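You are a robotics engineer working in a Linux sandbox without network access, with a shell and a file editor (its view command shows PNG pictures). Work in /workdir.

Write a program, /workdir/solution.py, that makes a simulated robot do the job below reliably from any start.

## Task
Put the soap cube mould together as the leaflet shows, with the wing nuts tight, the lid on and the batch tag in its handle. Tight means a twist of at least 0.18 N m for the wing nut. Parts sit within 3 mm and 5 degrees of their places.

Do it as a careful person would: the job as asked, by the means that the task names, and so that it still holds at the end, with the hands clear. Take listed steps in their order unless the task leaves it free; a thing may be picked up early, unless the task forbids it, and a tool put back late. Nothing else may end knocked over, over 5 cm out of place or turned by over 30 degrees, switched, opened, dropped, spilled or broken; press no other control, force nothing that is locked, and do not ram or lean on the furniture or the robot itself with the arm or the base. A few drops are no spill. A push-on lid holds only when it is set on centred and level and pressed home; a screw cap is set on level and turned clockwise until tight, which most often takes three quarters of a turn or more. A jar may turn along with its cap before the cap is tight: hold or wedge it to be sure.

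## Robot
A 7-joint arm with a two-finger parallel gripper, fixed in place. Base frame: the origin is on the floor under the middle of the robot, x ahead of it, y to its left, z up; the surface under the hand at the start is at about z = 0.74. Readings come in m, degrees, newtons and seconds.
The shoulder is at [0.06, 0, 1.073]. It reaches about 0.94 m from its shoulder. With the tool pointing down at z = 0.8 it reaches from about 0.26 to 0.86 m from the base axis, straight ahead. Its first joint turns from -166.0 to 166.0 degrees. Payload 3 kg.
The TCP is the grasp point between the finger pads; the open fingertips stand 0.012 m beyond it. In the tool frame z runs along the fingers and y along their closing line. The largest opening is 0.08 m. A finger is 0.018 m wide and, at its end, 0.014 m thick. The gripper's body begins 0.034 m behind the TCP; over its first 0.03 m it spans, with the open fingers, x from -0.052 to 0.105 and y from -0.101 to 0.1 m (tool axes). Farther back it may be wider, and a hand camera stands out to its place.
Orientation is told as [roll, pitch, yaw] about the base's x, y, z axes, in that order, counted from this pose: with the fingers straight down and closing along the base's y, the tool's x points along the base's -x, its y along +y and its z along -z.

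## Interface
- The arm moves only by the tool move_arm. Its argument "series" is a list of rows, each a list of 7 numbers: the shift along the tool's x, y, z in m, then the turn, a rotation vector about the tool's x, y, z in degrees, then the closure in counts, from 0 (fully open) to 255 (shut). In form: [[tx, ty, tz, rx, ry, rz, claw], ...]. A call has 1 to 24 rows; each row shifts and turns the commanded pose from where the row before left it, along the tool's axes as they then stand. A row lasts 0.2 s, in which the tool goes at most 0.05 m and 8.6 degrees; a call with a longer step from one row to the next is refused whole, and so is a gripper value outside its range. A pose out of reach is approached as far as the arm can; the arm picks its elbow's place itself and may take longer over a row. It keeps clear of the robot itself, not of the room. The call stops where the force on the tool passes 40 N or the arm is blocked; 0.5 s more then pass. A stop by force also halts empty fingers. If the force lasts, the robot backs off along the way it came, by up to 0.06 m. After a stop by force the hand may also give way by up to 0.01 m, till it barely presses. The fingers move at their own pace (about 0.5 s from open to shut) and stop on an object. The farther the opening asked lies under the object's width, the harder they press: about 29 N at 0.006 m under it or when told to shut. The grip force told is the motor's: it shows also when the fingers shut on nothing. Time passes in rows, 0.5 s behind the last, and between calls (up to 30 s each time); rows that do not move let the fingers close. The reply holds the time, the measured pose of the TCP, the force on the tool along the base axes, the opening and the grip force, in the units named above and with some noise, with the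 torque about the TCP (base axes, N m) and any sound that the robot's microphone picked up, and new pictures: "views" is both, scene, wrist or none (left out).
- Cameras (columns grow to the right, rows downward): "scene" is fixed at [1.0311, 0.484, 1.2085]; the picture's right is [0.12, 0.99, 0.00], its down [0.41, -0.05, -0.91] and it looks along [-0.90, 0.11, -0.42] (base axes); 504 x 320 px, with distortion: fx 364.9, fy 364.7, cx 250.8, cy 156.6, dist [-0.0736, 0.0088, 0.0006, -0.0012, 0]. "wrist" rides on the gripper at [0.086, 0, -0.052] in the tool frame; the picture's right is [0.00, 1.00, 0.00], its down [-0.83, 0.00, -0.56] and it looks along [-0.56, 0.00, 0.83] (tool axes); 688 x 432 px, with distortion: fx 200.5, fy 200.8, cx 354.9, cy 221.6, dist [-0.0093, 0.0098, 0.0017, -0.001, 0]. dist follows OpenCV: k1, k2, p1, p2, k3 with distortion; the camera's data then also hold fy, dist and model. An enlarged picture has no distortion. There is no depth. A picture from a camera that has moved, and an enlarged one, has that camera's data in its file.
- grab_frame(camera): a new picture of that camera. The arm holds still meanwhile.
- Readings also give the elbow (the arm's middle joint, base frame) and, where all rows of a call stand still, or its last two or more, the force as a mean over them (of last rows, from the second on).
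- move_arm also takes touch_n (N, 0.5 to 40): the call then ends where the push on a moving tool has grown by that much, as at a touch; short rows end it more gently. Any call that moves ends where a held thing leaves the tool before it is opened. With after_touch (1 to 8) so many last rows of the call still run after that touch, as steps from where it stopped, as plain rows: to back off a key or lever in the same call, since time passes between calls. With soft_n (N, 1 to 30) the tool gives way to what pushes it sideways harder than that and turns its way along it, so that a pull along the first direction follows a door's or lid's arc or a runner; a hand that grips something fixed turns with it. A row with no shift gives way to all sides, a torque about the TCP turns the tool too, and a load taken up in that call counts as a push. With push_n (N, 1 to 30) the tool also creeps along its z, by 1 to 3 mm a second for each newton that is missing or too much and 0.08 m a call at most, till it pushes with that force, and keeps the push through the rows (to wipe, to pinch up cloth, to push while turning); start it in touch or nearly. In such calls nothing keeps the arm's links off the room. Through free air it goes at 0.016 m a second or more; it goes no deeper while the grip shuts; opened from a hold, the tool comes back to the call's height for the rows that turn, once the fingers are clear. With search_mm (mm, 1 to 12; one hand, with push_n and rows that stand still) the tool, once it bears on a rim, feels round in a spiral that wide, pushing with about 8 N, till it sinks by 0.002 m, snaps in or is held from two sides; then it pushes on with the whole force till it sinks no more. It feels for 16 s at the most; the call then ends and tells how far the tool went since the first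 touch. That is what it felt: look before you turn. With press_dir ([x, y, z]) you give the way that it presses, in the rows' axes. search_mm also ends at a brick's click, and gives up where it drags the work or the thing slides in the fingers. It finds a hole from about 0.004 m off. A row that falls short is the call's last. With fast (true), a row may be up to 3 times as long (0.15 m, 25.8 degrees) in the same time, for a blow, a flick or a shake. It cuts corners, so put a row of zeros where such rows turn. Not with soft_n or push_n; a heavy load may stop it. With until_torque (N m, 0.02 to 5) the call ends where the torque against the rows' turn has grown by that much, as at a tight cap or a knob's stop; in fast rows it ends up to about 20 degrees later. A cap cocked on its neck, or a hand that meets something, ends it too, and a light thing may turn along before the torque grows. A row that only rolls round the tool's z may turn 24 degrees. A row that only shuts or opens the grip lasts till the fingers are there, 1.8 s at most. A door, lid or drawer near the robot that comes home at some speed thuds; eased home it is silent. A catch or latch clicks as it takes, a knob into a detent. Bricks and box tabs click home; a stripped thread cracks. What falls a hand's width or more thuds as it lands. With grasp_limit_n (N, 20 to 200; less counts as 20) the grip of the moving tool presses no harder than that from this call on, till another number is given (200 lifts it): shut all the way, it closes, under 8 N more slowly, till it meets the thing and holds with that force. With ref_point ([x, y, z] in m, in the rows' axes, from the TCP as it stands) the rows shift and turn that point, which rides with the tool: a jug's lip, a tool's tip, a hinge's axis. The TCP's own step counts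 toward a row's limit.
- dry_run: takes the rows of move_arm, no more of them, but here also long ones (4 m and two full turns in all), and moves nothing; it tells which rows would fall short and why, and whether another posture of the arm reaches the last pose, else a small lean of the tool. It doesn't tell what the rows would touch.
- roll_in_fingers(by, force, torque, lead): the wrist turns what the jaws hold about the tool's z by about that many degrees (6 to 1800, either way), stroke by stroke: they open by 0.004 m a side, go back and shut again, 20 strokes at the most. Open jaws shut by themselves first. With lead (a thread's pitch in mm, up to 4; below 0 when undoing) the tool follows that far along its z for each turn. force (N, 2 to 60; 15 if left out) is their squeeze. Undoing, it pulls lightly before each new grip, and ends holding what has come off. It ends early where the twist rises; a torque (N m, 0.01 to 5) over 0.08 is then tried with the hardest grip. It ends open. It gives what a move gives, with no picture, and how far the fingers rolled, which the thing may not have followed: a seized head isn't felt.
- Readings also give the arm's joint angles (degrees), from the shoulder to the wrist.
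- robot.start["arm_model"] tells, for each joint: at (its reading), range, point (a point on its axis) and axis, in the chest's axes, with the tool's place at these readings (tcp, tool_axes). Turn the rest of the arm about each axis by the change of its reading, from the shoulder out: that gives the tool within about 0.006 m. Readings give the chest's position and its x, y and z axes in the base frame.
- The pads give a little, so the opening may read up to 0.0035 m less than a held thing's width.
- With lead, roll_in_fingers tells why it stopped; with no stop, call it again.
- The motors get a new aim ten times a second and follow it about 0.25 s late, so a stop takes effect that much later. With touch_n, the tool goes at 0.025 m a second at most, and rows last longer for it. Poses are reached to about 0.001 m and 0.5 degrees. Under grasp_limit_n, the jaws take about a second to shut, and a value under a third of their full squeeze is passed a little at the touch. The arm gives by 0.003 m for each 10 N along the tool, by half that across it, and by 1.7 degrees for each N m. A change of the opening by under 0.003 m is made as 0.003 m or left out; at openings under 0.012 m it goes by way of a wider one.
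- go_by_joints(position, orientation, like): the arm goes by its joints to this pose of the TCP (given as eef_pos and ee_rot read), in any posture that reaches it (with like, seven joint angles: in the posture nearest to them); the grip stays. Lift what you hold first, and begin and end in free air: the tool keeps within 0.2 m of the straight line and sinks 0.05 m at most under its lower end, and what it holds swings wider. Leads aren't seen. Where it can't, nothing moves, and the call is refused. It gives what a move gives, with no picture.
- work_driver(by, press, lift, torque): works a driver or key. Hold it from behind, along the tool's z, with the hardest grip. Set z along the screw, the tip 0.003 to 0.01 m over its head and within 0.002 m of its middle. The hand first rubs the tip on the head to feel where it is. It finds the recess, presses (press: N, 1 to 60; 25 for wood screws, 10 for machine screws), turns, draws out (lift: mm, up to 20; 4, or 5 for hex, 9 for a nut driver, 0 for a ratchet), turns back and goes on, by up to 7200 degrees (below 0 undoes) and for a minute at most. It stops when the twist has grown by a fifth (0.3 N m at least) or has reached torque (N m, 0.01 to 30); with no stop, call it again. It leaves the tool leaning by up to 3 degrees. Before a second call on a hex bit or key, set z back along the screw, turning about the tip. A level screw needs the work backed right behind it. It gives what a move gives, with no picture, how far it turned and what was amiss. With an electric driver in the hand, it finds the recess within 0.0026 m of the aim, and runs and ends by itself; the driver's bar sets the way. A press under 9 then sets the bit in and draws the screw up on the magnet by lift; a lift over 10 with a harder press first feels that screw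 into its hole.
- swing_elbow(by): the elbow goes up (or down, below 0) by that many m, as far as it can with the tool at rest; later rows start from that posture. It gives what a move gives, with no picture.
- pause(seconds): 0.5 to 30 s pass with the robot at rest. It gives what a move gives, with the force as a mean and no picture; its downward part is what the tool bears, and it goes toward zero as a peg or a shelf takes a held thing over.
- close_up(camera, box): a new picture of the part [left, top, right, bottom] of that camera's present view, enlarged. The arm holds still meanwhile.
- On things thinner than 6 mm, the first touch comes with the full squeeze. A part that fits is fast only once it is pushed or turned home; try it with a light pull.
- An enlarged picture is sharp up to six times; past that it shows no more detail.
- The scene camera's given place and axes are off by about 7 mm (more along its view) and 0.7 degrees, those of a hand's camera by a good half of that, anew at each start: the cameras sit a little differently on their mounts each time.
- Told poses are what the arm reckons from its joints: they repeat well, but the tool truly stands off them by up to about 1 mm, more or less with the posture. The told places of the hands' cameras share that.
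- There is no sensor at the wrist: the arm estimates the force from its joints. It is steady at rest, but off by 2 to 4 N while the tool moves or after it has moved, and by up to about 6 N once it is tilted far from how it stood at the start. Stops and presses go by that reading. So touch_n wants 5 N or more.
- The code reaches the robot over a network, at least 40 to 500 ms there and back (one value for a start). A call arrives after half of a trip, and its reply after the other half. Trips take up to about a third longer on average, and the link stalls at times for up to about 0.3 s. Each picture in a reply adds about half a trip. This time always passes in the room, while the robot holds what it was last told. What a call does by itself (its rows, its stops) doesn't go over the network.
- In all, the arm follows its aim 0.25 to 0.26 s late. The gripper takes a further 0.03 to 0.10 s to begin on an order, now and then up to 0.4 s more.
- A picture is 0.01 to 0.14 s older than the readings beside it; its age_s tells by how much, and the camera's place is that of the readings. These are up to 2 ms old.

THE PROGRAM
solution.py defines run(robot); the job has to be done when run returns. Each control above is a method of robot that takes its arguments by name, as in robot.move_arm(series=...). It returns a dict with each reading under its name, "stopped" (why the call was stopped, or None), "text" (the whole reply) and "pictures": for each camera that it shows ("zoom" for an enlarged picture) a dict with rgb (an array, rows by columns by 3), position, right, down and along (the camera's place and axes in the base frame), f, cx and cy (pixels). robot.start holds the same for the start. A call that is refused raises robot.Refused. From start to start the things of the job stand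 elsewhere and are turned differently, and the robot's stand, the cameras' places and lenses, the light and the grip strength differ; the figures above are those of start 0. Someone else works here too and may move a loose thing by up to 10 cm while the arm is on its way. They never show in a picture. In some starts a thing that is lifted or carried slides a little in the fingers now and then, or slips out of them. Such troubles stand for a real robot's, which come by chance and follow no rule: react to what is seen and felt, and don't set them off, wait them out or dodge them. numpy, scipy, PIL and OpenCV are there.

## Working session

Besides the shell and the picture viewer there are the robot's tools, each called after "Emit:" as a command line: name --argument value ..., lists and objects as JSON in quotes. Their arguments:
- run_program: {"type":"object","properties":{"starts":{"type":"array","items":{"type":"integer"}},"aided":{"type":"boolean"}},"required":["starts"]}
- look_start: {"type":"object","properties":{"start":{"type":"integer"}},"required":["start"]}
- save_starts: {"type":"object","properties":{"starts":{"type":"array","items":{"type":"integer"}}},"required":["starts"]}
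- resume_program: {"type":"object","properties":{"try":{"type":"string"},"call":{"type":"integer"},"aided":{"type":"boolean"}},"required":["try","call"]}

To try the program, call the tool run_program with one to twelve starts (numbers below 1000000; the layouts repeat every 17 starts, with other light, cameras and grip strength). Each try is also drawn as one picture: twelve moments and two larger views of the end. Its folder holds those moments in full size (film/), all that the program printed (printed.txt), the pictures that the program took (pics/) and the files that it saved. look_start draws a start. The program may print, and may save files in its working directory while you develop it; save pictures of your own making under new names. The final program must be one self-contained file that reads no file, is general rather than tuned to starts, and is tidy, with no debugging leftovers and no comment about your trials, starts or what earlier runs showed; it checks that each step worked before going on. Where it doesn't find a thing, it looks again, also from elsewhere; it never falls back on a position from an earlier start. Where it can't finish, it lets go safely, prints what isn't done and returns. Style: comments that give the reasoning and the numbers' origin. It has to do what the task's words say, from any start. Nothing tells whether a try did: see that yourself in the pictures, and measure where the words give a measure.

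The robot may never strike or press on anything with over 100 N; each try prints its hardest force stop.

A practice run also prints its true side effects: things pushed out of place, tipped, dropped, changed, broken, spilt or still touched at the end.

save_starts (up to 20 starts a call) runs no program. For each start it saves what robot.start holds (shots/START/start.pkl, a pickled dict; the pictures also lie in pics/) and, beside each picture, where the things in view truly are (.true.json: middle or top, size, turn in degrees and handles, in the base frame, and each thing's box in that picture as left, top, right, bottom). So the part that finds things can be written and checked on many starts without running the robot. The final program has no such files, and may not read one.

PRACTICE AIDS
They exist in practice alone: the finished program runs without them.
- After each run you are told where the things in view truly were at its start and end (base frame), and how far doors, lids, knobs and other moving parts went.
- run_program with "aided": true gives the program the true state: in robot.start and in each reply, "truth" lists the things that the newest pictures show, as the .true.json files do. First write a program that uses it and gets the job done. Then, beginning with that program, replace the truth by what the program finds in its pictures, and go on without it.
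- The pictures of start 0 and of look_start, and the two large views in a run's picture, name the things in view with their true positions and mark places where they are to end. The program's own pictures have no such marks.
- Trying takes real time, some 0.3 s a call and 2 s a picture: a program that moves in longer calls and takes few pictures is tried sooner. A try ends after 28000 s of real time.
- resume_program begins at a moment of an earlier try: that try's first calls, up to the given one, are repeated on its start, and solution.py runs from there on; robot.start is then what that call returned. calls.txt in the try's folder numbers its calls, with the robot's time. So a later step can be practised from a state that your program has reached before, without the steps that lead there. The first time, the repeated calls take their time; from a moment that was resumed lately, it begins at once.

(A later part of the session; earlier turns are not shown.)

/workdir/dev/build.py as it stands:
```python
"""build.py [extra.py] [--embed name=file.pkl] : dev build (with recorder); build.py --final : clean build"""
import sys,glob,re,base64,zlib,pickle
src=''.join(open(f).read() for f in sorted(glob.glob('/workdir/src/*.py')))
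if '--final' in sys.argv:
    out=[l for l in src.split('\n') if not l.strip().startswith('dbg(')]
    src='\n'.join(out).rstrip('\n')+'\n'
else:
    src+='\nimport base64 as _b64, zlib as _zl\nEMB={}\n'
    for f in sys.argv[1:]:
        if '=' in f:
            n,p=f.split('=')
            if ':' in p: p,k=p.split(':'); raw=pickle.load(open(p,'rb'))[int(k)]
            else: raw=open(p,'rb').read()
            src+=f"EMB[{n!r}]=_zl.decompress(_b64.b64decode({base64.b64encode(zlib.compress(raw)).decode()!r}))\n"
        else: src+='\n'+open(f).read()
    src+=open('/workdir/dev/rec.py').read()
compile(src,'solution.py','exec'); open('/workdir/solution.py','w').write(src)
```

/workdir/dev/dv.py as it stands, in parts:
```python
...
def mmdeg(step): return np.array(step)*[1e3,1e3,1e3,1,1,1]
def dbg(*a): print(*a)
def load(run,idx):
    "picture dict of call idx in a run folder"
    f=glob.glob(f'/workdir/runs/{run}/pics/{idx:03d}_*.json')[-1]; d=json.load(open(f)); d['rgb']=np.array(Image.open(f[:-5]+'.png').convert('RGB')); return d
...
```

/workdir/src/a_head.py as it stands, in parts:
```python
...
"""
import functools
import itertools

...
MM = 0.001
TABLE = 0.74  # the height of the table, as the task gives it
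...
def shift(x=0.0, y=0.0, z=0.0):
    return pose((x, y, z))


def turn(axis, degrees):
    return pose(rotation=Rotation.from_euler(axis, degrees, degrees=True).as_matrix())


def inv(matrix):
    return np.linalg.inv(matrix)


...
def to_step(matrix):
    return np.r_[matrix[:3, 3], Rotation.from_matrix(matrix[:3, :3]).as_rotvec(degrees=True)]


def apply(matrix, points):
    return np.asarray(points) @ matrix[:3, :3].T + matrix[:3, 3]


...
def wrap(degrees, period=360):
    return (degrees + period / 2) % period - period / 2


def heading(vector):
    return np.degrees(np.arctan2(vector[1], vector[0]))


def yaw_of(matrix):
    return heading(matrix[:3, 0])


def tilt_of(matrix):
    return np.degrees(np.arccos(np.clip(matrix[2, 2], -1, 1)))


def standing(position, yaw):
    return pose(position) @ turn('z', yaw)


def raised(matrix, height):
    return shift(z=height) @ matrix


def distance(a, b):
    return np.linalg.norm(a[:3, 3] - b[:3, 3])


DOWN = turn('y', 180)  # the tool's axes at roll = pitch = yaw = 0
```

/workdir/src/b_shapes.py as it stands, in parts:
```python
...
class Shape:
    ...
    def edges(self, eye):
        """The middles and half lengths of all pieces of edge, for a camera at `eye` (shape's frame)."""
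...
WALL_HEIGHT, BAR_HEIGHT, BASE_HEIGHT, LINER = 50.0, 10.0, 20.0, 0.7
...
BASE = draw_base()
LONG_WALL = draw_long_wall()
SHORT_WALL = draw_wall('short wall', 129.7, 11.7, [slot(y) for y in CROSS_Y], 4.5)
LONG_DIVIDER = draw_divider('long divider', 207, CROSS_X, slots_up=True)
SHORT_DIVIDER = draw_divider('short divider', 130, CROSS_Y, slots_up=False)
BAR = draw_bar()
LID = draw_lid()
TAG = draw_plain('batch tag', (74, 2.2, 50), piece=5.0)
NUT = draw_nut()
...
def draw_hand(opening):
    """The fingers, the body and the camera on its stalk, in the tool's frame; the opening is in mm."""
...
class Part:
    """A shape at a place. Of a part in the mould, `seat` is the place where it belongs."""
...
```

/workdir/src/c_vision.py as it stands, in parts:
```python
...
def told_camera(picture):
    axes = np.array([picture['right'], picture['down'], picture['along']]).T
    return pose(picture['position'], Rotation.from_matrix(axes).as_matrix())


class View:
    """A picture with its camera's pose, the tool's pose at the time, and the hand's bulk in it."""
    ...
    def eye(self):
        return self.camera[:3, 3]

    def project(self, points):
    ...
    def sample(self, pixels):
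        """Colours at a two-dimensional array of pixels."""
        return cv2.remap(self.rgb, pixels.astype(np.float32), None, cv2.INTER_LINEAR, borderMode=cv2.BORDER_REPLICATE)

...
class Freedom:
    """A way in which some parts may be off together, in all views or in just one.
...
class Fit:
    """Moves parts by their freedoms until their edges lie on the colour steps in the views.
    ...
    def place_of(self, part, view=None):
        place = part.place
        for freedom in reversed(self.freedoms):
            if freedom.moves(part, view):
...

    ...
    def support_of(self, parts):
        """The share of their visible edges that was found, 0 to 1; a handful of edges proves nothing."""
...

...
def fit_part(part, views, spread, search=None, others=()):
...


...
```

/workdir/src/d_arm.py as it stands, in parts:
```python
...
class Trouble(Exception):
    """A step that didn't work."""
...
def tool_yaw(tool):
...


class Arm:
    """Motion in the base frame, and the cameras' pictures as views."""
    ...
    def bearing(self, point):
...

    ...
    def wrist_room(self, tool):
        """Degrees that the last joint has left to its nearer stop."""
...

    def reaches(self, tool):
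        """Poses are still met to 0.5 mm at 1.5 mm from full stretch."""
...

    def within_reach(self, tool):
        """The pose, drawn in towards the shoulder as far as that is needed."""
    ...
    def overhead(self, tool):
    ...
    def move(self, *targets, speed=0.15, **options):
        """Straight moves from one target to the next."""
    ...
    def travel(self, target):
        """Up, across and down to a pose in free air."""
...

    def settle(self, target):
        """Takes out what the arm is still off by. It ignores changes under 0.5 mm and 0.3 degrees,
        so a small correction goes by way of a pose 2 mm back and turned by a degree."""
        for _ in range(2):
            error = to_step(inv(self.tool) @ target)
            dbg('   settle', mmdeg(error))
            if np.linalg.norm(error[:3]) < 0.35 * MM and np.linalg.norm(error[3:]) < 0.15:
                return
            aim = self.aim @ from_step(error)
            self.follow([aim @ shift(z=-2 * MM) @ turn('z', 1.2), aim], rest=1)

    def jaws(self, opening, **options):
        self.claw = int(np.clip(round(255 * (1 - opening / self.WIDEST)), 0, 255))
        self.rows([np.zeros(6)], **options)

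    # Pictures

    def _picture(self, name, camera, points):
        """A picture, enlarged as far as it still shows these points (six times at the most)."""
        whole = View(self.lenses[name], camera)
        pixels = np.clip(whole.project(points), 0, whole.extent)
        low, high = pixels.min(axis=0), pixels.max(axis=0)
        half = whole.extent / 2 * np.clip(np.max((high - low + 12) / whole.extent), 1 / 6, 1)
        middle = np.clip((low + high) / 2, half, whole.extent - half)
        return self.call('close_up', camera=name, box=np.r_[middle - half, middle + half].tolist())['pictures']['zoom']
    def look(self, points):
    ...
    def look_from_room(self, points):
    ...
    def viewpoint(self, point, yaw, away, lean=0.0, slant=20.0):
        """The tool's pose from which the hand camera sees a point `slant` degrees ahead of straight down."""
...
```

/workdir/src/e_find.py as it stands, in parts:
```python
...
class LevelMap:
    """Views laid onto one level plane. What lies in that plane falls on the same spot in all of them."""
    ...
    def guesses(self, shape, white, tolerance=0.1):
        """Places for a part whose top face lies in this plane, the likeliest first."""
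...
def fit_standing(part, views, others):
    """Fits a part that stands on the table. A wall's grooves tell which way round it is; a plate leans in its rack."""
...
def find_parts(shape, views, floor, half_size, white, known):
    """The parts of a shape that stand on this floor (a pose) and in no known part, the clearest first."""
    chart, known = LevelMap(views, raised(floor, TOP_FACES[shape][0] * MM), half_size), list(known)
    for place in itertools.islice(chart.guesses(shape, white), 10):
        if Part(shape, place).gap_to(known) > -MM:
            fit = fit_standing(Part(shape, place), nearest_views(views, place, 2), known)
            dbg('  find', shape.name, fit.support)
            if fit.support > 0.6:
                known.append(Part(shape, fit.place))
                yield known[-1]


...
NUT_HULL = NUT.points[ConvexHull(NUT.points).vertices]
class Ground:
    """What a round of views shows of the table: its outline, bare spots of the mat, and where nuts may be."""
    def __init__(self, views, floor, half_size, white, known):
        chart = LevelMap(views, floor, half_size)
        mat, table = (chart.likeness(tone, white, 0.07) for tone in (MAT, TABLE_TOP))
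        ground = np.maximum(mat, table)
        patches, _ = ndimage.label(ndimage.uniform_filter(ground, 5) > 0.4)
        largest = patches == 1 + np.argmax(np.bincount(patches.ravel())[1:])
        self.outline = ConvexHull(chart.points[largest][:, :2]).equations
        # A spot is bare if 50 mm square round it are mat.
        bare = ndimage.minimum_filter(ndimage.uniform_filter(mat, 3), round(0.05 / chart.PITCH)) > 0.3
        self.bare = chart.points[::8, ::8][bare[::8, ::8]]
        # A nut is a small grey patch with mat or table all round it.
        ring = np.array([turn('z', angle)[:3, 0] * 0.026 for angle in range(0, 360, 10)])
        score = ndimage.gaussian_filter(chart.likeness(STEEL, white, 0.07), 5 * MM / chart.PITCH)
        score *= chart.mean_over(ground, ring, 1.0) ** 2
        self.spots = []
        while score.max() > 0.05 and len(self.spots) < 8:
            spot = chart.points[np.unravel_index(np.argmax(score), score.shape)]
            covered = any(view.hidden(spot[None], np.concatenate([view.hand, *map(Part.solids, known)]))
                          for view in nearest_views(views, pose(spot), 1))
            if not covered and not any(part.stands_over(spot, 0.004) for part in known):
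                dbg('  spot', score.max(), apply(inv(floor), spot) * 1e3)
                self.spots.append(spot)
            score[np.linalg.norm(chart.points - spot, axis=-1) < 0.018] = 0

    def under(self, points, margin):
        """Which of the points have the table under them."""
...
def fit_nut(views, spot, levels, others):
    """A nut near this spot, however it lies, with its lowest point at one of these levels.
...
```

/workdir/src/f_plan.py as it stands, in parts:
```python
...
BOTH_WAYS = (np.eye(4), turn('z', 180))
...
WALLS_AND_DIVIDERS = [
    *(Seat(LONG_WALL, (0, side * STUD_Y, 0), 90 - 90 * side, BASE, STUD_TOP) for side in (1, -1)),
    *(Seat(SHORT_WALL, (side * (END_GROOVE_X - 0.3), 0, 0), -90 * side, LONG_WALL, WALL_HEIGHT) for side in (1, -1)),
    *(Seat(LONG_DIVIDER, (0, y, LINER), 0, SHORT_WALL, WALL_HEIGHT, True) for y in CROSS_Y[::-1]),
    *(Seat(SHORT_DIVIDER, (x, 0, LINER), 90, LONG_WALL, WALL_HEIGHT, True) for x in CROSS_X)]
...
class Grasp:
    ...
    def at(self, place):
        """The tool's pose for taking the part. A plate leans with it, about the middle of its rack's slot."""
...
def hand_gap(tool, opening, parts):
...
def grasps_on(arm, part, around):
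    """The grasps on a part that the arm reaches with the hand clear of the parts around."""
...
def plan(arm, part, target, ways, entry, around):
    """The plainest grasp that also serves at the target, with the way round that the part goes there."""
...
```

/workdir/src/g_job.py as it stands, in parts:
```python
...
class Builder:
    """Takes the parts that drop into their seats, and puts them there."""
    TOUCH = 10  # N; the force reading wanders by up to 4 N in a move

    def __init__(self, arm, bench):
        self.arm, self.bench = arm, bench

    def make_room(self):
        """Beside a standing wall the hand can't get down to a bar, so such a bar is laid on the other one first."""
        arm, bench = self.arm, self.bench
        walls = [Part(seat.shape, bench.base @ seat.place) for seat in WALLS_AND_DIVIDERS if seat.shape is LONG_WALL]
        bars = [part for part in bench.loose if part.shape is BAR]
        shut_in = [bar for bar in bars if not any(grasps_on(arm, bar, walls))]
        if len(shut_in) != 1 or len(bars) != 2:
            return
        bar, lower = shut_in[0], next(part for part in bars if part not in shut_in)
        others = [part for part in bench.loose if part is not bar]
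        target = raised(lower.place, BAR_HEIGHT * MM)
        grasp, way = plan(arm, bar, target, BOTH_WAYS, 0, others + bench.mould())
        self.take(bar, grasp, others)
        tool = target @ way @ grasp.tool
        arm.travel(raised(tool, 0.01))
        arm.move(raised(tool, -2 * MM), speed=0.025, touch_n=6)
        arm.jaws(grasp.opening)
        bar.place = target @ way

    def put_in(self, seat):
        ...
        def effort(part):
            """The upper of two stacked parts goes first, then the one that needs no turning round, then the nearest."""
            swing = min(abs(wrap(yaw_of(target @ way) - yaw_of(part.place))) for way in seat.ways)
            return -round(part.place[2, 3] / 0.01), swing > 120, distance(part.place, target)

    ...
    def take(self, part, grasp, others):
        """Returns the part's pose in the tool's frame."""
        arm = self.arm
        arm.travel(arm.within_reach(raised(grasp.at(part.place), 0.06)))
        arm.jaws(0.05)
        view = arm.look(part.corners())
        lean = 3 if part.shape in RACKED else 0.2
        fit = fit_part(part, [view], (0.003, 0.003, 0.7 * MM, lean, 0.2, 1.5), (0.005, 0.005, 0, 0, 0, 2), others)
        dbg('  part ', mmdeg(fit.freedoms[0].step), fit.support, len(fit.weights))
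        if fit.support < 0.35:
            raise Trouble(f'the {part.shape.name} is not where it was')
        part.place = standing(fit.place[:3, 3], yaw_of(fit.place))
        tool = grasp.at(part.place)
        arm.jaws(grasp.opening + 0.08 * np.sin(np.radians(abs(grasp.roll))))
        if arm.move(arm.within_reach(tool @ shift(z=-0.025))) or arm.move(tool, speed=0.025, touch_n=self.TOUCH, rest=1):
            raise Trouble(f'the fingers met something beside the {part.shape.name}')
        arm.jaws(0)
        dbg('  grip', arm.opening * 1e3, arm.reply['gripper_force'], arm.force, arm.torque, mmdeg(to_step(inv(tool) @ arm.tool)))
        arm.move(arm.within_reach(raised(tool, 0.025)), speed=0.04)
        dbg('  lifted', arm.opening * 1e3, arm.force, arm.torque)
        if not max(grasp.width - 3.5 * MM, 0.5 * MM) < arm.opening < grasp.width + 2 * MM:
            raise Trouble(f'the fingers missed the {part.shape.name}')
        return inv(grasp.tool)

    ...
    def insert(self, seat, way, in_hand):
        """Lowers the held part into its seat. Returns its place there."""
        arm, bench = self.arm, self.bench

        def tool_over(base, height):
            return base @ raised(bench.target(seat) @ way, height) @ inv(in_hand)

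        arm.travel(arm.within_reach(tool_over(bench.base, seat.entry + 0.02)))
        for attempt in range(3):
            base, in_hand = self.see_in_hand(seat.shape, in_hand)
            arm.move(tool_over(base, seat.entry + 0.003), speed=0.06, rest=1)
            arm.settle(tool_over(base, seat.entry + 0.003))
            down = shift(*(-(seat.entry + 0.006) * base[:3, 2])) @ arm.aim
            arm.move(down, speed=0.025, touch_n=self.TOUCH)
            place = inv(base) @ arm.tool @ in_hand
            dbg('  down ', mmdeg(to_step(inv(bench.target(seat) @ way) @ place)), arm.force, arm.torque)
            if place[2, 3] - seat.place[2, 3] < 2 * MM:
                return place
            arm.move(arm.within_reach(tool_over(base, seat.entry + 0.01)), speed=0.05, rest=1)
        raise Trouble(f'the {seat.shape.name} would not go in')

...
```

View /workdir/m1.png

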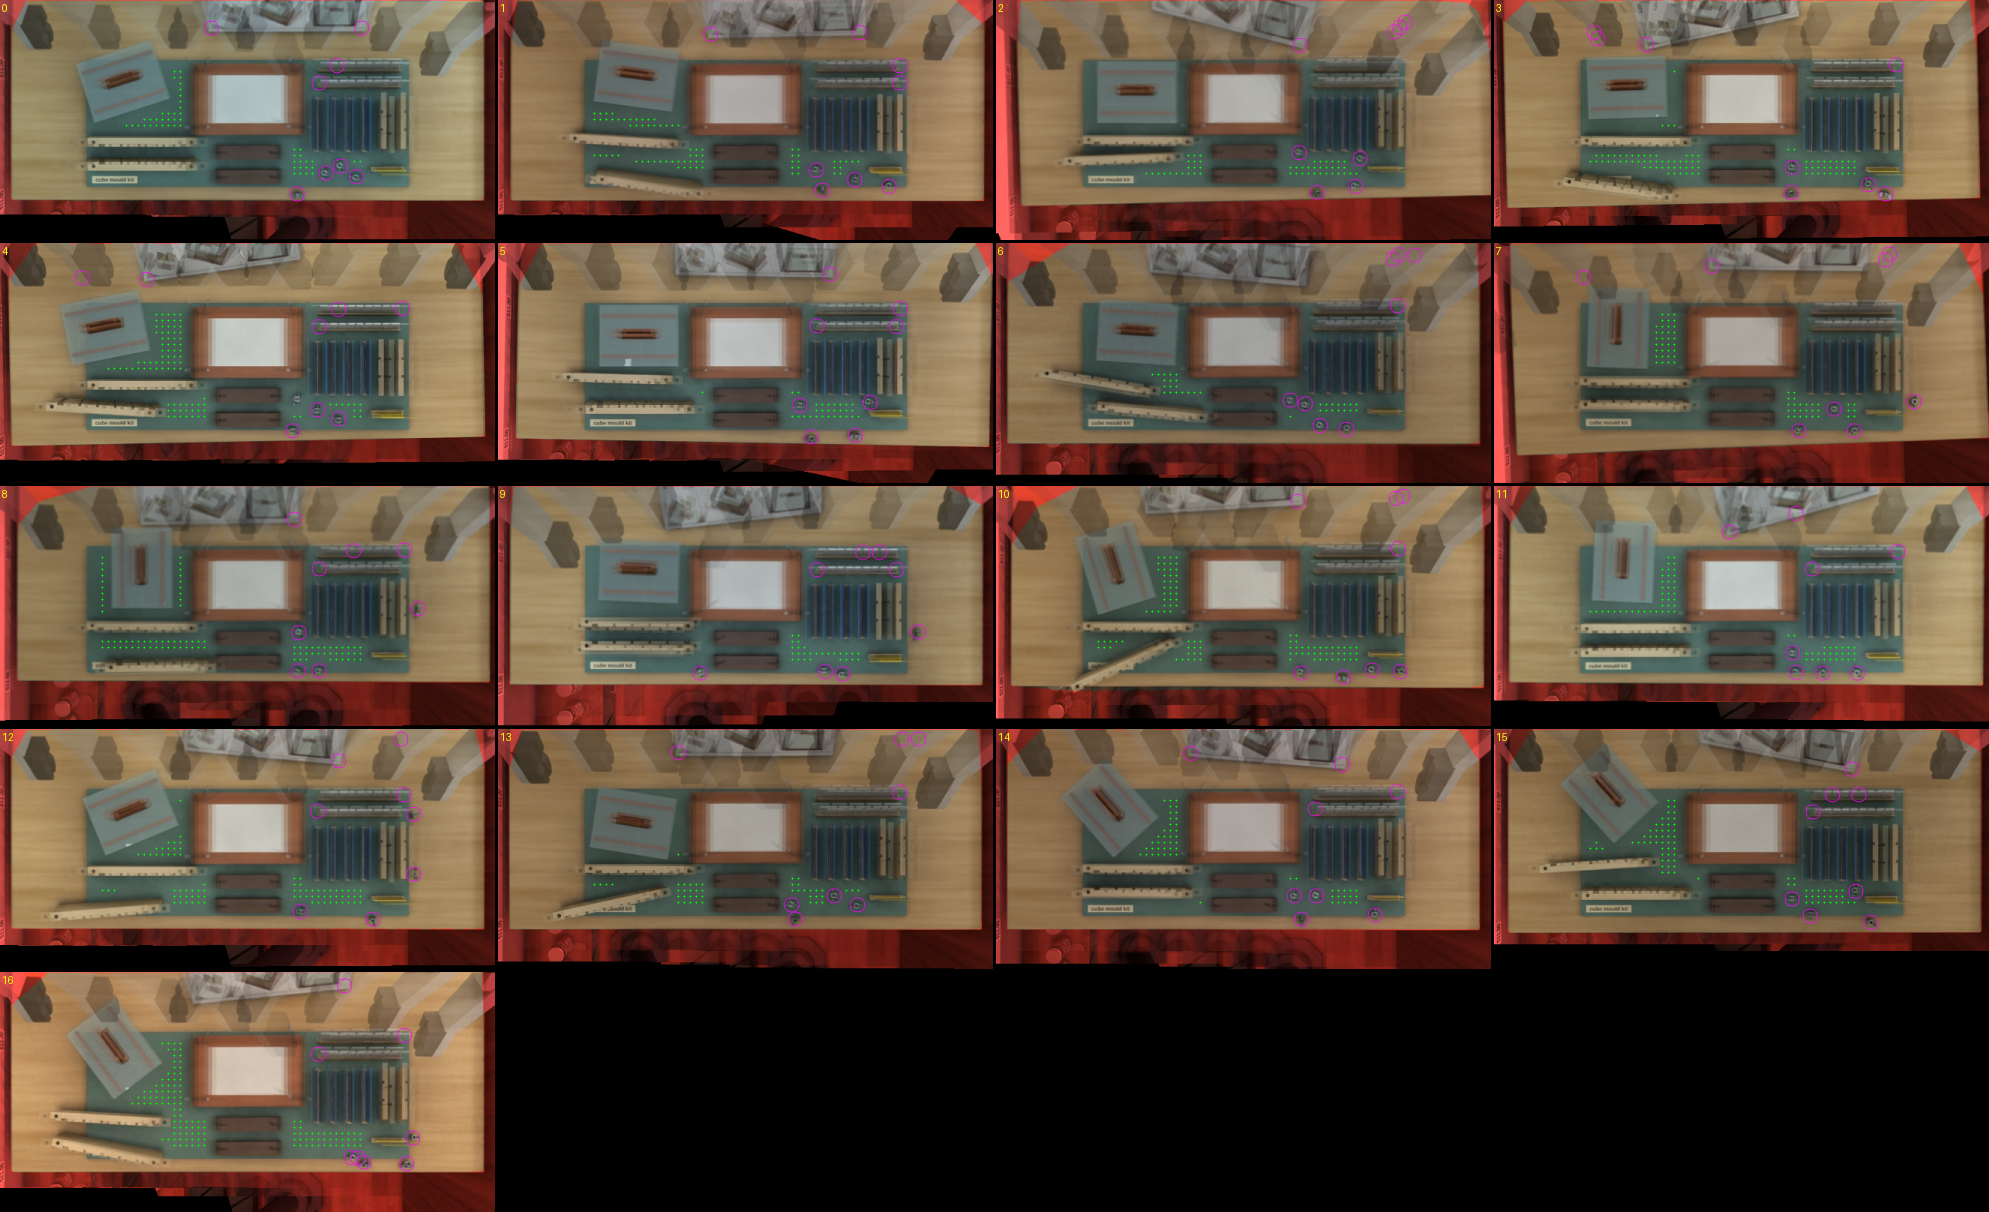

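```bash
cd /workdir && python3 - <<'E'
p='src/e_find.py'; s=open(p).read()
s=s.replace("while score.max() > 0.05 and len(self.spots) < 8:","while score.max() > 0.06:")
s=s.replace("                dbg('  spot', score.max(), apply(inv(floor), spot) * 1e3)\n","")
s=s.replace("""            dbg('  find', shape.name, fit.support)
""","")
open(p,'w').write(s)
E
cat > src/g_bench.py <<'E'


# ------------------------------------------------------------------------------ keeping track of things

KIT = {LONG_WALL: 2, LID: 1, BAR: 2, TAG: 1, SHORT_DIVIDER: 4, SHORT_WALL: 2, LONG_DIVIDER: 2}
MAT_THICKNESS, REST_HEIGHT = 9 * MM, 8 * MM
# The kit is laid out along the base, mostly in front of it. The search takes in the table's whole length.
FIELD_MIDDLE, FIELD = shift(y=-0.05), (0.66, 0.32)


class Bench:
    """What is known of the things on the table, and the looks that keep that up to date."""

    def __init__(self, arm):
        self.arm, self.base = arm, None
        self.white = np.full(3, 160.0)  # a usual white, until the liner has been seen
        self.loose = []  # parts on the table, in the robot's frame
        self.built = []  # parts in the mould, in the base's frame
        self.rounds = 0

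    def mould(self, base=None):
        base = self.base if base is None else base
        return [Part(BASE, base), *(Part(part.shape, base @ part.place) for part in self.built)]

    def outline(self):
        return apply(self.base, BASE.corners())

    def around(self, part=None):
        return [other for other in self.loose if other is not part] + self.mould()

    @property
    def mat(self):
        return raised(self.base, -BASE_HEIGHT * MM)

    def look_down(self, point, yaw, away=0.36):
        """A wide view from straight above a point, or none if the arm can't get there."""
        arm = self.arm
        try:
            arm.travel(arm.viewpoint(point, yaw, away, lean=20, slant=0))
        except Trouble:
            return []
        corners = [(i * 0.7 * away, j * 1.1 * away, 0) for i in (-1, 1) for j in (-1, 1)]
        return [arm.look(apply(standing(point, yaw), corners))]

    def find_base(self):
        """The scene camera says roughly where the base is; failing that, the hand camera goes round."""
        arm = self.arm
        level = TABLE + MAT_THICKNESS + BASE_HEIGHT * MM
        in_reach = shift(*arm.shoulder[:2], level)
        bearings = arm.bearing(arm.tool[:3, 3]) + np.array([0, 40, -40, 80, -80])
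        overviews = (view for bearing in bearings
                     for view in self.look_down(apply(in_reach @ turn('z', bearing), (0.6, 0, 0)), bearing, 0.42))
        for overview in itertools.chain([View(arm.lenses['scene'], arm.room_camera)], overviews):
            for guess in itertools.islice(LevelMap([overview], in_reach, (0.9, 0.9)).guesses(BASE, self.white, 0.2), 2):
                views = self.look_down(guess[:3, 3], arm.bearing(guess[:3, 3]))
                for place in itertools.islice(LevelMap(views, guess, (0.25, 0.25)).guesses(BASE, self.white, 0.2), 1):
                    fit = fit_part(Part(BASE, place), views, (0.01, 0.01, 0.01, 1, 1, 2), (0.008, 0.008, 0.012, 0, 0, 2))
                    dbg('base', guess[:3, 3] * 1e3, yaw_of(guess), fit.place[:3, 3] * 1e3, yaw_of(fit.place), fit.support)
                    if fit.support > 0.6:
                        # Both ways round are alike; its y is taken to point away from the robot.
                        across = arm.bearing(place[:3, 3]) - 90
                        self.base = standing(fit.place[:3, 3], across + wrap(yaw_of(fit.place) - across, 180))
                        return
        raise Trouble('the base was not found')

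    def calibrate(self):
        """Six views of the base, turned and leaning against each other, show how the hand camera sits."""
        arm, views = self.arm, []
        for yaw, lean, slant in ((0, 0, 20), (0, 20, 0), (90, -20, 42), (90, 0, 20), (180, 20, 0), (180, 0, 20)):
            with contextlib.suppress(Trouble):
                arm.travel(arm.viewpoint(self.base[:3, 3], yaw_of(self.base) + yaw, 0.26, lean, slant))
                views.append(arm.look(self.outline()))
        base, arm.mount = calibrate(views, self.base, arm.mount)
        self.base = standing(base[:3, 3], yaw_of(base))
        liner = apply(self.base, np.outer(np.linspace(-0.08, 0.08, 21), (1, 0, 0)))
        self.white = np.median([view.sample(view.project(liner)[None]) for view in views], axis=(0, 1, 2))
        view = arm.look_from_room(apply(self.base, 1.3 * BASE.corners()))
        spread = (0.01, 0.01, 0.01, 0.7, 0.7, 0.7)
        fit = fit_part(Part(BASE, self.base), [view], spread, (0.025, 0.025, 0.02, 0, 0, 0))
        fit = fit_part(Part(BASE, fit.place), [view], spread, (0.004, 0.004, 0.004, 0, 0, 1.5))
        dbg('room camera', mmdeg(to_step(inv(self.base) @ fit.place)), fit.support, self.white)
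        if fit.support > 0.4:
            arm.room_camera = self.base @ inv(fit.place) @ arm.room_camera

    def look_round(self):
        """A row of views along the table. Every other round is taken from between and beyond the last one's places."""
        self.rounds += 1
        xs, y = ((-0.36, -0.18, 0, 0.18, 0.36), -0.07) if self.rounds % 2 else ((-0.42, -0.27, -0.09, 0.09, 0.27, 0.45), -0.11)
        return [view for x in xs for view in self.look_down(apply(self.mat, (x, y, 0)), yaw_of(self.base) + 90)]

    def survey(self):
        """Finds all the parts that aren't in the mould yet, but for the nuts."""
        views = []
        for _ in range(2):
            views += self.look_round()
            self.loose, missing = [], 0
            for shape, count in KIT.items():
                count -= sum(part.shape is shape for part in self.built)
                # A bar lies on its rests or on the other bar; what has been moved may be off the mat.
                levels = (REST_HEIGHT, REST_HEIGHT + BAR_HEIGHT * MM, 0, -MAT_THICKNESS) if shape is BAR else (0, -MAT_THICKNESS)
                found = (part for level in levels for part in
                         find_parts(shape, views, raised(self.mat @ FIELD_MIDDLE, level), FIELD, self.white, self.around()))
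                for part in itertools.islice(found, count):
                    self.loose.append(part)
                    count -= 1
                missing += count
            dbg('survey', len(views), 'views, missing', missing)
            if not missing:
                return

    def look_at_mould(self, part):
        """Both cameras on the mould and one more part; each sees well across the other's line of sight."""
        points = np.concatenate([self.outline(), part.corners()])
        return [self.arm.look(points), self.arm.look_from_room(points)]

    def fit_mould(self, views, freedom):
        """Fits the mould and one more part together, so that the cameras' errors cancel between them."""
        mould = self.mould()
        freedoms = [Freedom(mould, (0.003, 0.003, 0.001, 0.15, 0.15, 1), (0.004, 0.004, 0, 0, 0, 1))]
        freedoms += [Freedom(mould + freedom.parts, (0.001, 0.001, 0.001, 0.15, 0.15, 0.15), view=view) for view in views[1:]]
        # Built parts have some 0.6 mm of play.
        freedoms += [Freedom([part], (0.3 * MM, 0.3 * MM, 0, 0, 0, 0.12)) for part in mould[1:]]
        fit = Fit(views, [*freedoms, freedom])
        dbg('  mould', mmdeg(freedoms[0].step), fit.support_of(mould), '| part', mmdeg(freedom.step), fit.support_of(freedom.parts), fit.found(freedom.parts)[1])
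        if fit.support_of(mould) < 0.35:
            raise Trouble('the mould is not where it was')
        return fit

    def adopt(self, fit):
        """Keeps what a fit found of the mould. Returns the base as the hand camera saw it; the height
        and level that are kept are the calibrated ones."""
        base = fit.place
        for part, seen in zip(self.built, fit.parts[1:]):
            part.place = inv(base) @ fit.place_of(seen)
        self.base = standing((*base[:2, 3], self.base[2, 3]), yaw_of(base))
        return base

    def see_in_hand(self, shape, in_hand):
        """The base as the hand camera sees it, and the held part's pose in the tool's frame.

        Mostly a part is where it was gripped. It can also have slid between the pads; that is only
        believed where it explains clearly more edges.
        """
        views = self.look_at_mould(Part(shape, self.arm.tool @ in_hand))
        tool = views[0].tool
        held = Part(shape, tool @ in_hand)
        firm = self.fit_mould(views, Freedom([held], (0.7 * MM, 0.7 * MM, 0.7 * MM, 0.5, 0.4, 0.5), pivot=tool))
        slid = self.fit_mould(views, Freedom([held], (0.005, 0.7 * MM, 0.005, 0.5, 4, 0.5), (0.008, 0, 0.008, 0, 5, 0), tool))
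        fit = slid if slid.found([held])[0] > 1.05 * firm.found([held])[0] + 2 else firm
        return self.adopt(fit), inv(tool) @ fit.place_of(held)

    def target(self, seat):
        """The seat on the base, with each of its ends carried along by the guide that is nearest to it."""
        guides = [part for part in self.built if part.shape is seat.guide]
        if not guides:
            return seat.place
        ends = apply(seat.place, np.outer((-0.5, 0.5), (seat.shape.size[0], 0, 0)))
        for end in ends:
            guide = min(guides, key=lambda part: np.linalg.norm(part.seat[:3, 3] - end))
            end[:] = apply(guide.place @ inv(guide.seat), end)
        return standing((*ends.mean(axis=0)[:2], seat.place[2, 3]), heading(ends[1] - ends[0]))
E
git init -q 2>/dev/null; mv src/g_job.py /tmp/g_job_old.py
cat > src/h_build.py <<'E'


# ------------------------------------------------------------------------- parts that drop into place

class Builder:
    """Takes the parts that drop into their seats, and puts them there."""
    TOUCH = 10  # N; the force reading wanders by up to 4 N in a move
    # A part that catches is lifted a little and let down again, off by these (mm, mm, degrees). The arm
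    # meets a pose to about 0.5 mm, which is about the play.
    NUDGES = ((0, 0, 0), (0, 0, 0), (0, 0.8, 0), (0, -0.8, 0), (0.8, 0, 0), (-0.8, 0, 0), (0, 0, 0.5), (0, 0, -0.5),
              (0.8, 0.8, 0), (-0.8, -0.8, 0), (0.8, -0.8, 0), (-0.8, 0.8, 0))

    def __init__(self, arm, bench):
        self.arm, self.bench = arm, bench

    def make_room(self):
        """Beside a standing wall the hand can't get down to a bar, so such a bar is laid on the other one first."""
        arm, bench = self.arm, self.bench
        walls = [Part(seat.shape, bench.base @ seat.place) for seat in WALLS_AND_DIVIDERS if seat.shape is LONG_WALL]
        bars = [part for part in bench.loose if part.shape is BAR]
        shut_in = [bar for bar in bars if not any(grasps_on(arm, bar, walls))]
        if len(shut_in) != 1 or len(bars) != 2:
            return
        bar, lower = shut_in[0], next(part for part in bars if part not in shut_in)
        target = raised(lower.place, BAR_HEIGHT * MM)
        grasp, way = plan(arm, bar, target, BOTH_WAYS, 0, bench.around(bar))
        self.take(bar, grasp)
        tool = target @ way @ grasp.tool
        arm.travel(raised(tool, 0.01))
        arm.move(raised(tool, -2 * MM), speed=0.025, touch_n=6)
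        arm.jaws(grasp.opening)
        bar.place = target @ way

    def put_in(self, seat):
        bench = self.bench
        target = bench.base @ bench.target(seat)

        def effort(part):
            """The upper of two stacked parts goes first, then the one that needs no turning round, then the nearest."""
            swing = min(abs(wrap(yaw_of(target @ way) - yaw_of(part.place))) for way in seat.ways)
            return -round((part.place[2, 3] - bench.mat[2, 3]) / 0.009), swing > 120, distance(part.place, target)

        part = min((part for part in bench.loose if part.shape is seat.shape), key=effort, default=None)
        if part is None:
            raise Trouble(f'no {seat.shape.name} was found')
        grasp, way = plan(self.arm, part, target, seat.ways, seat.entry, bench.around(part))
        dbg('=====', seat.shape.name, 'grasp', round(grasp.along * 1e3), grasp.pitch, grasp.roll, 'yaw', round(tool_yaw(grasp.at(part.place))), 'way', yaw_of(way), 't', self.arm.reply['t'])
        self.take(part, grasp)
        bench.loose.remove(part)
        self.insert(seat, way, inv(grasp.tool))
        self.arm.jaws(grasp.opening)
        self.check(seat, way)

    def take(self, part, grasp):
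        arm = self.arm
        arm.travel(arm.within_reach(raised(grasp.at(part.place), 0.06)))
        arm.jaws(0.05)
        fit = fit_standing(part, [arm.look(part.corners())], self.bench.around(part))
        dbg('  part ', mmdeg(fit.freedoms[0].step), fit.support, len(fit.weights))
        if fit.support < 0.6 or abs(wrap(yaw_of(fit.place) - yaw_of(part.place))) > 90:
            raise Trouble(f'the {part.shape.name} is not where it was')
        part.place = standing(fit.place[:3, 3], yaw_of(fit.place))
        tool = grasp.at(part.place)
        arm.jaws(grasp.opening + 0.08 * np.sin(np.radians(abs(grasp.roll))))
        if arm.move(arm.within_reach(tool @ shift(z=-0.025))) or arm.move(tool, speed=0.025, touch_n=self.TOUCH, rest=1):
            raise Trouble(f'the fingers met something beside the {part.shape.name}')
        arm.jaws(0)
        arm.move(arm.within_reach(raised(tool, 0.025)), speed=0.04)
        dbg('  lifted', arm.opening * 1e3, arm.force, arm.torque)
        if not arm.holds(grasp.width):
            raise Trouble(f'the fingers missed the {part.shape.name}')

    def insert(self, seat, way, in_hand):
        """Lowers the held part into its seat."""
        arm, bench = self.arm, self.bench

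        def tool_over(base, height, nudge=(0, 0, 0)):
            off = standing((nudge[0] * MM, nudge[1] * MM, height), nudge[2])
            return base @ bench.target(seat) @ off @ way @ inv(in_hand)

        arm.travel(arm.within_reach(tool_over(bench.base, seat.entry + 0.02)))
        for _ in range(3):
            base, in_hand = bench.see_in_hand(seat.shape, in_hand)
            height = seat.entry
            for nudge in self.NUDGES:
                arm.move(tool_over(base, height + 0.003, nudge), speed=0.06, rest=1)
                arm.move(tool_over(base, -0.003, nudge), speed=0.025, touch_n=self.TOUCH)
                height = (inv(base) @ arm.tool @ in_hand)[2, 3] - seat.place[2, 3]
                dbg('  down ', nudge, mmdeg(to_step(inv(base @ bench.target(seat) @ way) @ arm.tool @ in_hand)), arm.force)
                if height < 1.5 * MM:
                    return
            arm.move(arm.within_reach(tool_over(base, seat.entry + 0.01)), speed=0.05, rest=1)
        raise Trouble(f'the {seat.shape.name} would not go in')

    def check(self, seat, way):
        arm, bench = self.arm, self.bench
        arm.move(arm.within_reach(raised(arm.aim, 0.03)), arm.overhead(arm.aim), rest=1)
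        part = Part(seat.shape, bench.base @ bench.target(seat) @ way)
        fit = bench.fit_mould(bench.look_at_mould(part), Freedom([part], (0.001, 0.001, 0.001, 0.7, 0.7, 0.5)))
        found = inv(bench.adopt(fit)) @ fit.place_of(part)
        dbg('  check', mmdeg(to_step(inv(seat.place @ way) @ found)))
        bench.built.append(Part(seat.shape, standing((*found[:2, 3], seat.place[2, 3]), yaw_of(found)), seat.place @ way))
E
cat > src/i_nuts.py <<'E'


# ----------------------------------------------------------------------------------------- wing nuts

WING_SPAN, WING_WIDEST, HUB_WIDTH = 0.033, 14.4 * MM, 16.6 * MM  # the span, its height over the foot; the hub
FINGER_END, FINGER_SIDE = 12.3 * MM, 9.3 * MM  # from the TCP
HAND_BODY = draw_hand(0).points[draw_hand(0).points[:, 2] < -0.03]


class NutFitter:
    """Stands the wing nuts up, starts them on their studs, and runs them down."""
    TIPS_GRASP = shift(z=0.0215) @ turn('z', -90) @ DOWN  # the wings' tips lie 5 mm deep on the pads
    STROKE = 210       # degrees: half a turn, and the 30 that the open fingers need to reach the wings
    STROKE_START = -170  # the last joint's angle at the start of a stroke; it ends 80 degrees from its other stop
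    TWIST = 0.35       # N m: the 0.18 asked for, and the 0.15 by which the reading can be off

    def __init__(self, arm, bench):
        self.arm, self.bench = arm, bench
        self.ground, self.spots = None, []

    # Finding a nut and standing it up

    def next_nut(self):
        bench = self.bench
        for _ in range(3):
            while self.spots:
                nut = self.measure(self.spots.pop(0))
                if nut:
                    return nut
            self.ground = Ground(bench.look_round(), bench.mat @ FIELD_MIDDLE, FIELD, bench.white, bench.around())
            self.spots = list(self.ground.spots)
            dbg('spots', *[apply(inv(bench.base), spot)[:2].round(3) * 1e3 for spot in self.spots])
        raise Trouble('no wing nut was found')

    def measure(self, spot):
        """The nut at this spot, from two views 40 degrees apart; None if there is none."""
        arm, bench, views = self.arm, self.bench, []
        for side in (-45, 45):
            arm.travel(arm.viewpoint(spot, arm.bearing(spot) + side, 0.28, slant=28))
            views.append(arm.look(spot + 0.035 * np.r_[np.eye(3), -np.eye(3)]))
        fit = fit_nut(views, spot, bench.mat[2, 3] - np.array([1, 0.5, 0]) * MAT_THICKNESS, bench.around())
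        dbg('  nut', fit.place[:3, 3] * 1e3, 'tilt', tilt_of(fit.place), 'xtilt', np.degrees(np.arcsin(fit.place[2, 0])), 'yaw', yaw_of(fit.place), 'low', apply(fit.place, NUT_HULL)[:, 2].min() * 1e3, fit.support)
        return Part(NUT, fit.place) if fit.support > 0.55 else None

    def fits_there(self, tool, opening):
        """The hand's body stays over the racks, which stand 12 mm on the mat, or hangs beyond the table's edge."""
        arm, body = self.arm, apply(tool, HAND_BODY)
        low = body[body[:, 2] < self.bench.mat[2, 3] + 0.014]
        # With the tool leaning far, the last joint's angle is only known roughly.
        return (arm.reaches(tool) and arm.wrist_room(tool) > 6 + 0.7 * tilt_of(tool @ DOWN)
                and not self.ground.under(low, 0.012).any() and hand_gap(tool, opening, self.bench.around()) > 1.5 * MM)

    def plan_standing_up(self, nut):
        """The hand takes the nut leaning one way and sets it down leaning the other way, which turns it upright.

        Returns the tool's poses for both, and the width that it grips.
        """
        # The jaws close level: on the wings' tips, or on the hub where one wing stands high.
        by_tips = abs(nut.place[2, 0]) < np.sin(np.radians(27))
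        across, width, height = (0, WING_SPAN, WING_WIDEST) if by_tips else (1, HUB_WIDTH, 6 * MM)
        touched = apply(nut.place, (0, 0, height) + np.outer((-0.5, 0.5), np.eye(3)[across]) * width)
        frame = standing(touched.mean(axis=0), heading(nut.place[:3, across]) + 90)
        if frame[:3, 0] @ nut.place[:3, 2] < 0:
            frame = frame @ turn('z', 180)
        tilt = np.degrees(np.arctan2(frame[:3, 0] @ nut.place[:3, 2], nut.place[2, 2]))
        deepest = touched[:, 2].min() - 5 * MM - frame[2, 3]
        spots = sorted(self.ground.bare, key=lambda spot: np.linalg.norm(spot - nut.place[:3, 3]))[::3]

        def cost(pitches):
            """Let go at under 50 degrees, a nut falls onto its foot; 25 leaves room for error."""
            return 10 * max(tilt - sum(pitches) - 25, 0) + pitches[0] + 0.6 * pitches[1]

        for (pitch, back), end in itertools.product(sorted(itertools.product(range(0, 50, 5), repeat=2), key=cost), (0, 180)):
            # The fingers' lowest corner goes deepest; 3 mm over it the pads' middle is beside that corner.
            slope = np.tan(np.radians(max(pitch, 1)))
            beside = (min(3 * MM / slope, 2 * FINGER_SIDE) - 3 * MM * slope) / 2
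            taking = frame @ shift(beside, 0, deepest) @ turn('y', pitch) @ shift(-FINGER_SIDE, 0, FINGER_END) @ turn('z', end) @ DOWN
            if not self.fits_there(taking, width + 0.009):
                continue
            turned = turn('y', -pitch - back) @ inv(frame)
            lowest = min(apply(turned @ nut.place, NUT_HULL)[:, 2].min(),
                         apply(turned @ taking, [(side * FINGER_SIDE, 0, FINGER_END) for side in (-1, 1)])[:, 2].min())
            for spot, swing in itertools.product(spots, (0, 30, -30, 60, -60, 90, -90, 135, -135, 180)):
                setting = standing(spot - (0, 0, lowest), yaw_of(frame) + swing) @ turned @ taking
                if self.fits_there(setting, width + 0.009):
                    dbg('  stand up', 'tips' if by_tips else 'hub', 'tilt', tilt, 'pitch', pitch, back, 'end', end, 'swing', swing, spot * 1e3)
                    return taking, setting, width, spot
        raise Trouble('the hand finds no room at a wing nut')

    def grip(self, tool, width):
        """Comes down on a nut until the fingers are there or meet the ground, and lifts it."""
        arm = self.arm
        arm.jaws(width + 0.009)
        if arm.move(raised(tool, 0.02)):
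            raise Trouble('the hand met something over a wing nut')
        if not arm.move(raised(tool, 0.005), speed=0.025, touch_n=6):
            arm.move(tool, speed=0.006, touch_n=6)
        dbg('  at nut', mmdeg(to_step(inv(tool) @ arm.tool)), arm.force)
        arm.jaws(0)
        arm.move(raised(arm.aim, 0.025), speed=0.04)
        dbg('  lifted', arm.opening * 1e3, arm.force)
        if arm.opening < 0.008:
            raise Trouble('the fingers missed the wing nut')

    def stand_up(self, nut):
        """Sets a leaning or lying nut down on its foot, on a bare spot of the mat. Returns that spot."""
        arm = self.arm
        taking, setting, width, spot = self.plan_standing_up(nut)
        arm.travel(raised(taking, 0.06))
        self.grip(taking, width)
        arm.travel(raised(setting, 0.02))
        if not arm.move(raised(setting, 0.004), speed=0.025, touch_n=6):
            arm.move(raised(setting, -0.003), speed=0.006, touch_n=5)
        dbg('  set down', mmdeg(to_step(inv(setting) @ arm.tool)), arm.force)
        arm.jaws(width + 0.012)
        arm.move(raised(arm.aim, 0.03), speed=0.06)
        return spot

    def upright_nut(self):
        nut = self.next_nut()
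        for _ in range(5):
            if tilt_of(nut.place) < 5:
                return Part(NUT, standing(nut.place[:3, 3], yaw_of(nut.place)))
            self.spots.insert(0, self.stand_up(nut))
            nut = self.next_nut()
        raise Trouble('a wing nut would not stand')
E
python3 - <<'E'
p='/workdir/src/a_head.py'; s=open(p).read()
s=s.replace("import functools\n","import contextlib\nimport functools\n"); open(p,'w').write(s)
p='/workdir/src/d_arm.py'; s=open(p).read()
a=s.index("    def settle("); b=s.index("    def jaws(")
s=s[:a]+s[b:]
s=s.replace('''    # Pictures
''','''    def holds(self, width):
        """The pads give, so the opening may read 3.5 mm under the width."""
        return max(width - 3.5 * MM, 0.5 * MM) < self.opening < width + 2 * MM

    # Pictures
''')
open(p,'w').write(s)
E
cat > dev/x_t.py <<'E'
def run(robot):
    arm=Arm(robot); bench=Bench(arm); bench.find_base(); bench.calibrate(); bench.survey()
    _pk.dump((arm.mount,arm.room_camera,bench.base,[(p.shape.name,p.place,p.seat) for p in bench.built],[(p.shape.name,p.place) for p in bench.loose]),open('state.pkl','wb'))
    N=NutFitter(arm,bench)
    N.ground=Ground(bench.look_round(), bench.mat @ FIELD_MIDDLE, FIELD, bench.white, bench.around())
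    spots=[p for p in N.ground.spots if apply(inv(bench.base),p)[1]<-.1][:4]
    for p in spots:
        q=apply(inv(bench.base),p)
        if q[1]>-.228 and q[0]<.43: continue
        try:
            nut=N.measure(p)
            for k in range(2):
                if nut is None or tilt_of(nut.place)<5: break
                s=N.stand_up(nut); N.ground.bare=N.ground.bare[np.linalg.norm(N.ground.bare-s,axis=1)>.06]
                nut=N.measure(s)
        except Trouble as e: dbg('TROUBLE',e); arm.jaws(.05)
E
python3 dev/build.py dev/x_t.py && cd dev && cat > t20.py <<'E'
from dv import *
for s in range(17):
    st=pickle.load(open(f'/workdir/shots/{s}/start.pkl','rb')); pic=st['pictures']['scene']; B=survey(s)['base']; t0=time.time()
    v=View(pic,told_camera(pic))
    g=list(itertools.islice(LevelMap([v],shift(.06,0,.769),(.9,.9)).guesses(BASE,np.full(3,160.),.2),2))
    print(s,round(time.time()-t0),*[((p[:2,3]-B[:2,3])*1e3).round() for p in g],flush=True)
E
python3 t20.py
```

```text
0 15 [-16. -17.] [ 34. -17.]
1 14 [-8.  4.] [42.  4.]
2 14 [3. 3.] [55.  3.]
3 14 [-56.  22.] [-6. 18.]
4 14 [-13.  10.] [39.  8.]
5 15 [-15.  15.] [37. 13.]
6 15 [ 33. -42.] [ 83. -40.]
7 13 [ 19. -19.] [ 69. -21.]
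8 14 [  2. -14.] [ 52. -14.]
9 14 [-2. 16.] [-38.  52.]
10 14 [8. 5.] [58.  5.]
11 13 [-11.   7.] [41.  7.]
12 14 [ 4. -6.] [-46.  -4.]
13 14 [-25.  20.] [-75.  20.]
14 13 [-17.  -8.] [33. -8.]
15 14 [-14.   4.] [36.  4.]
16 15 [-18.  22.] [32. 22.]
```

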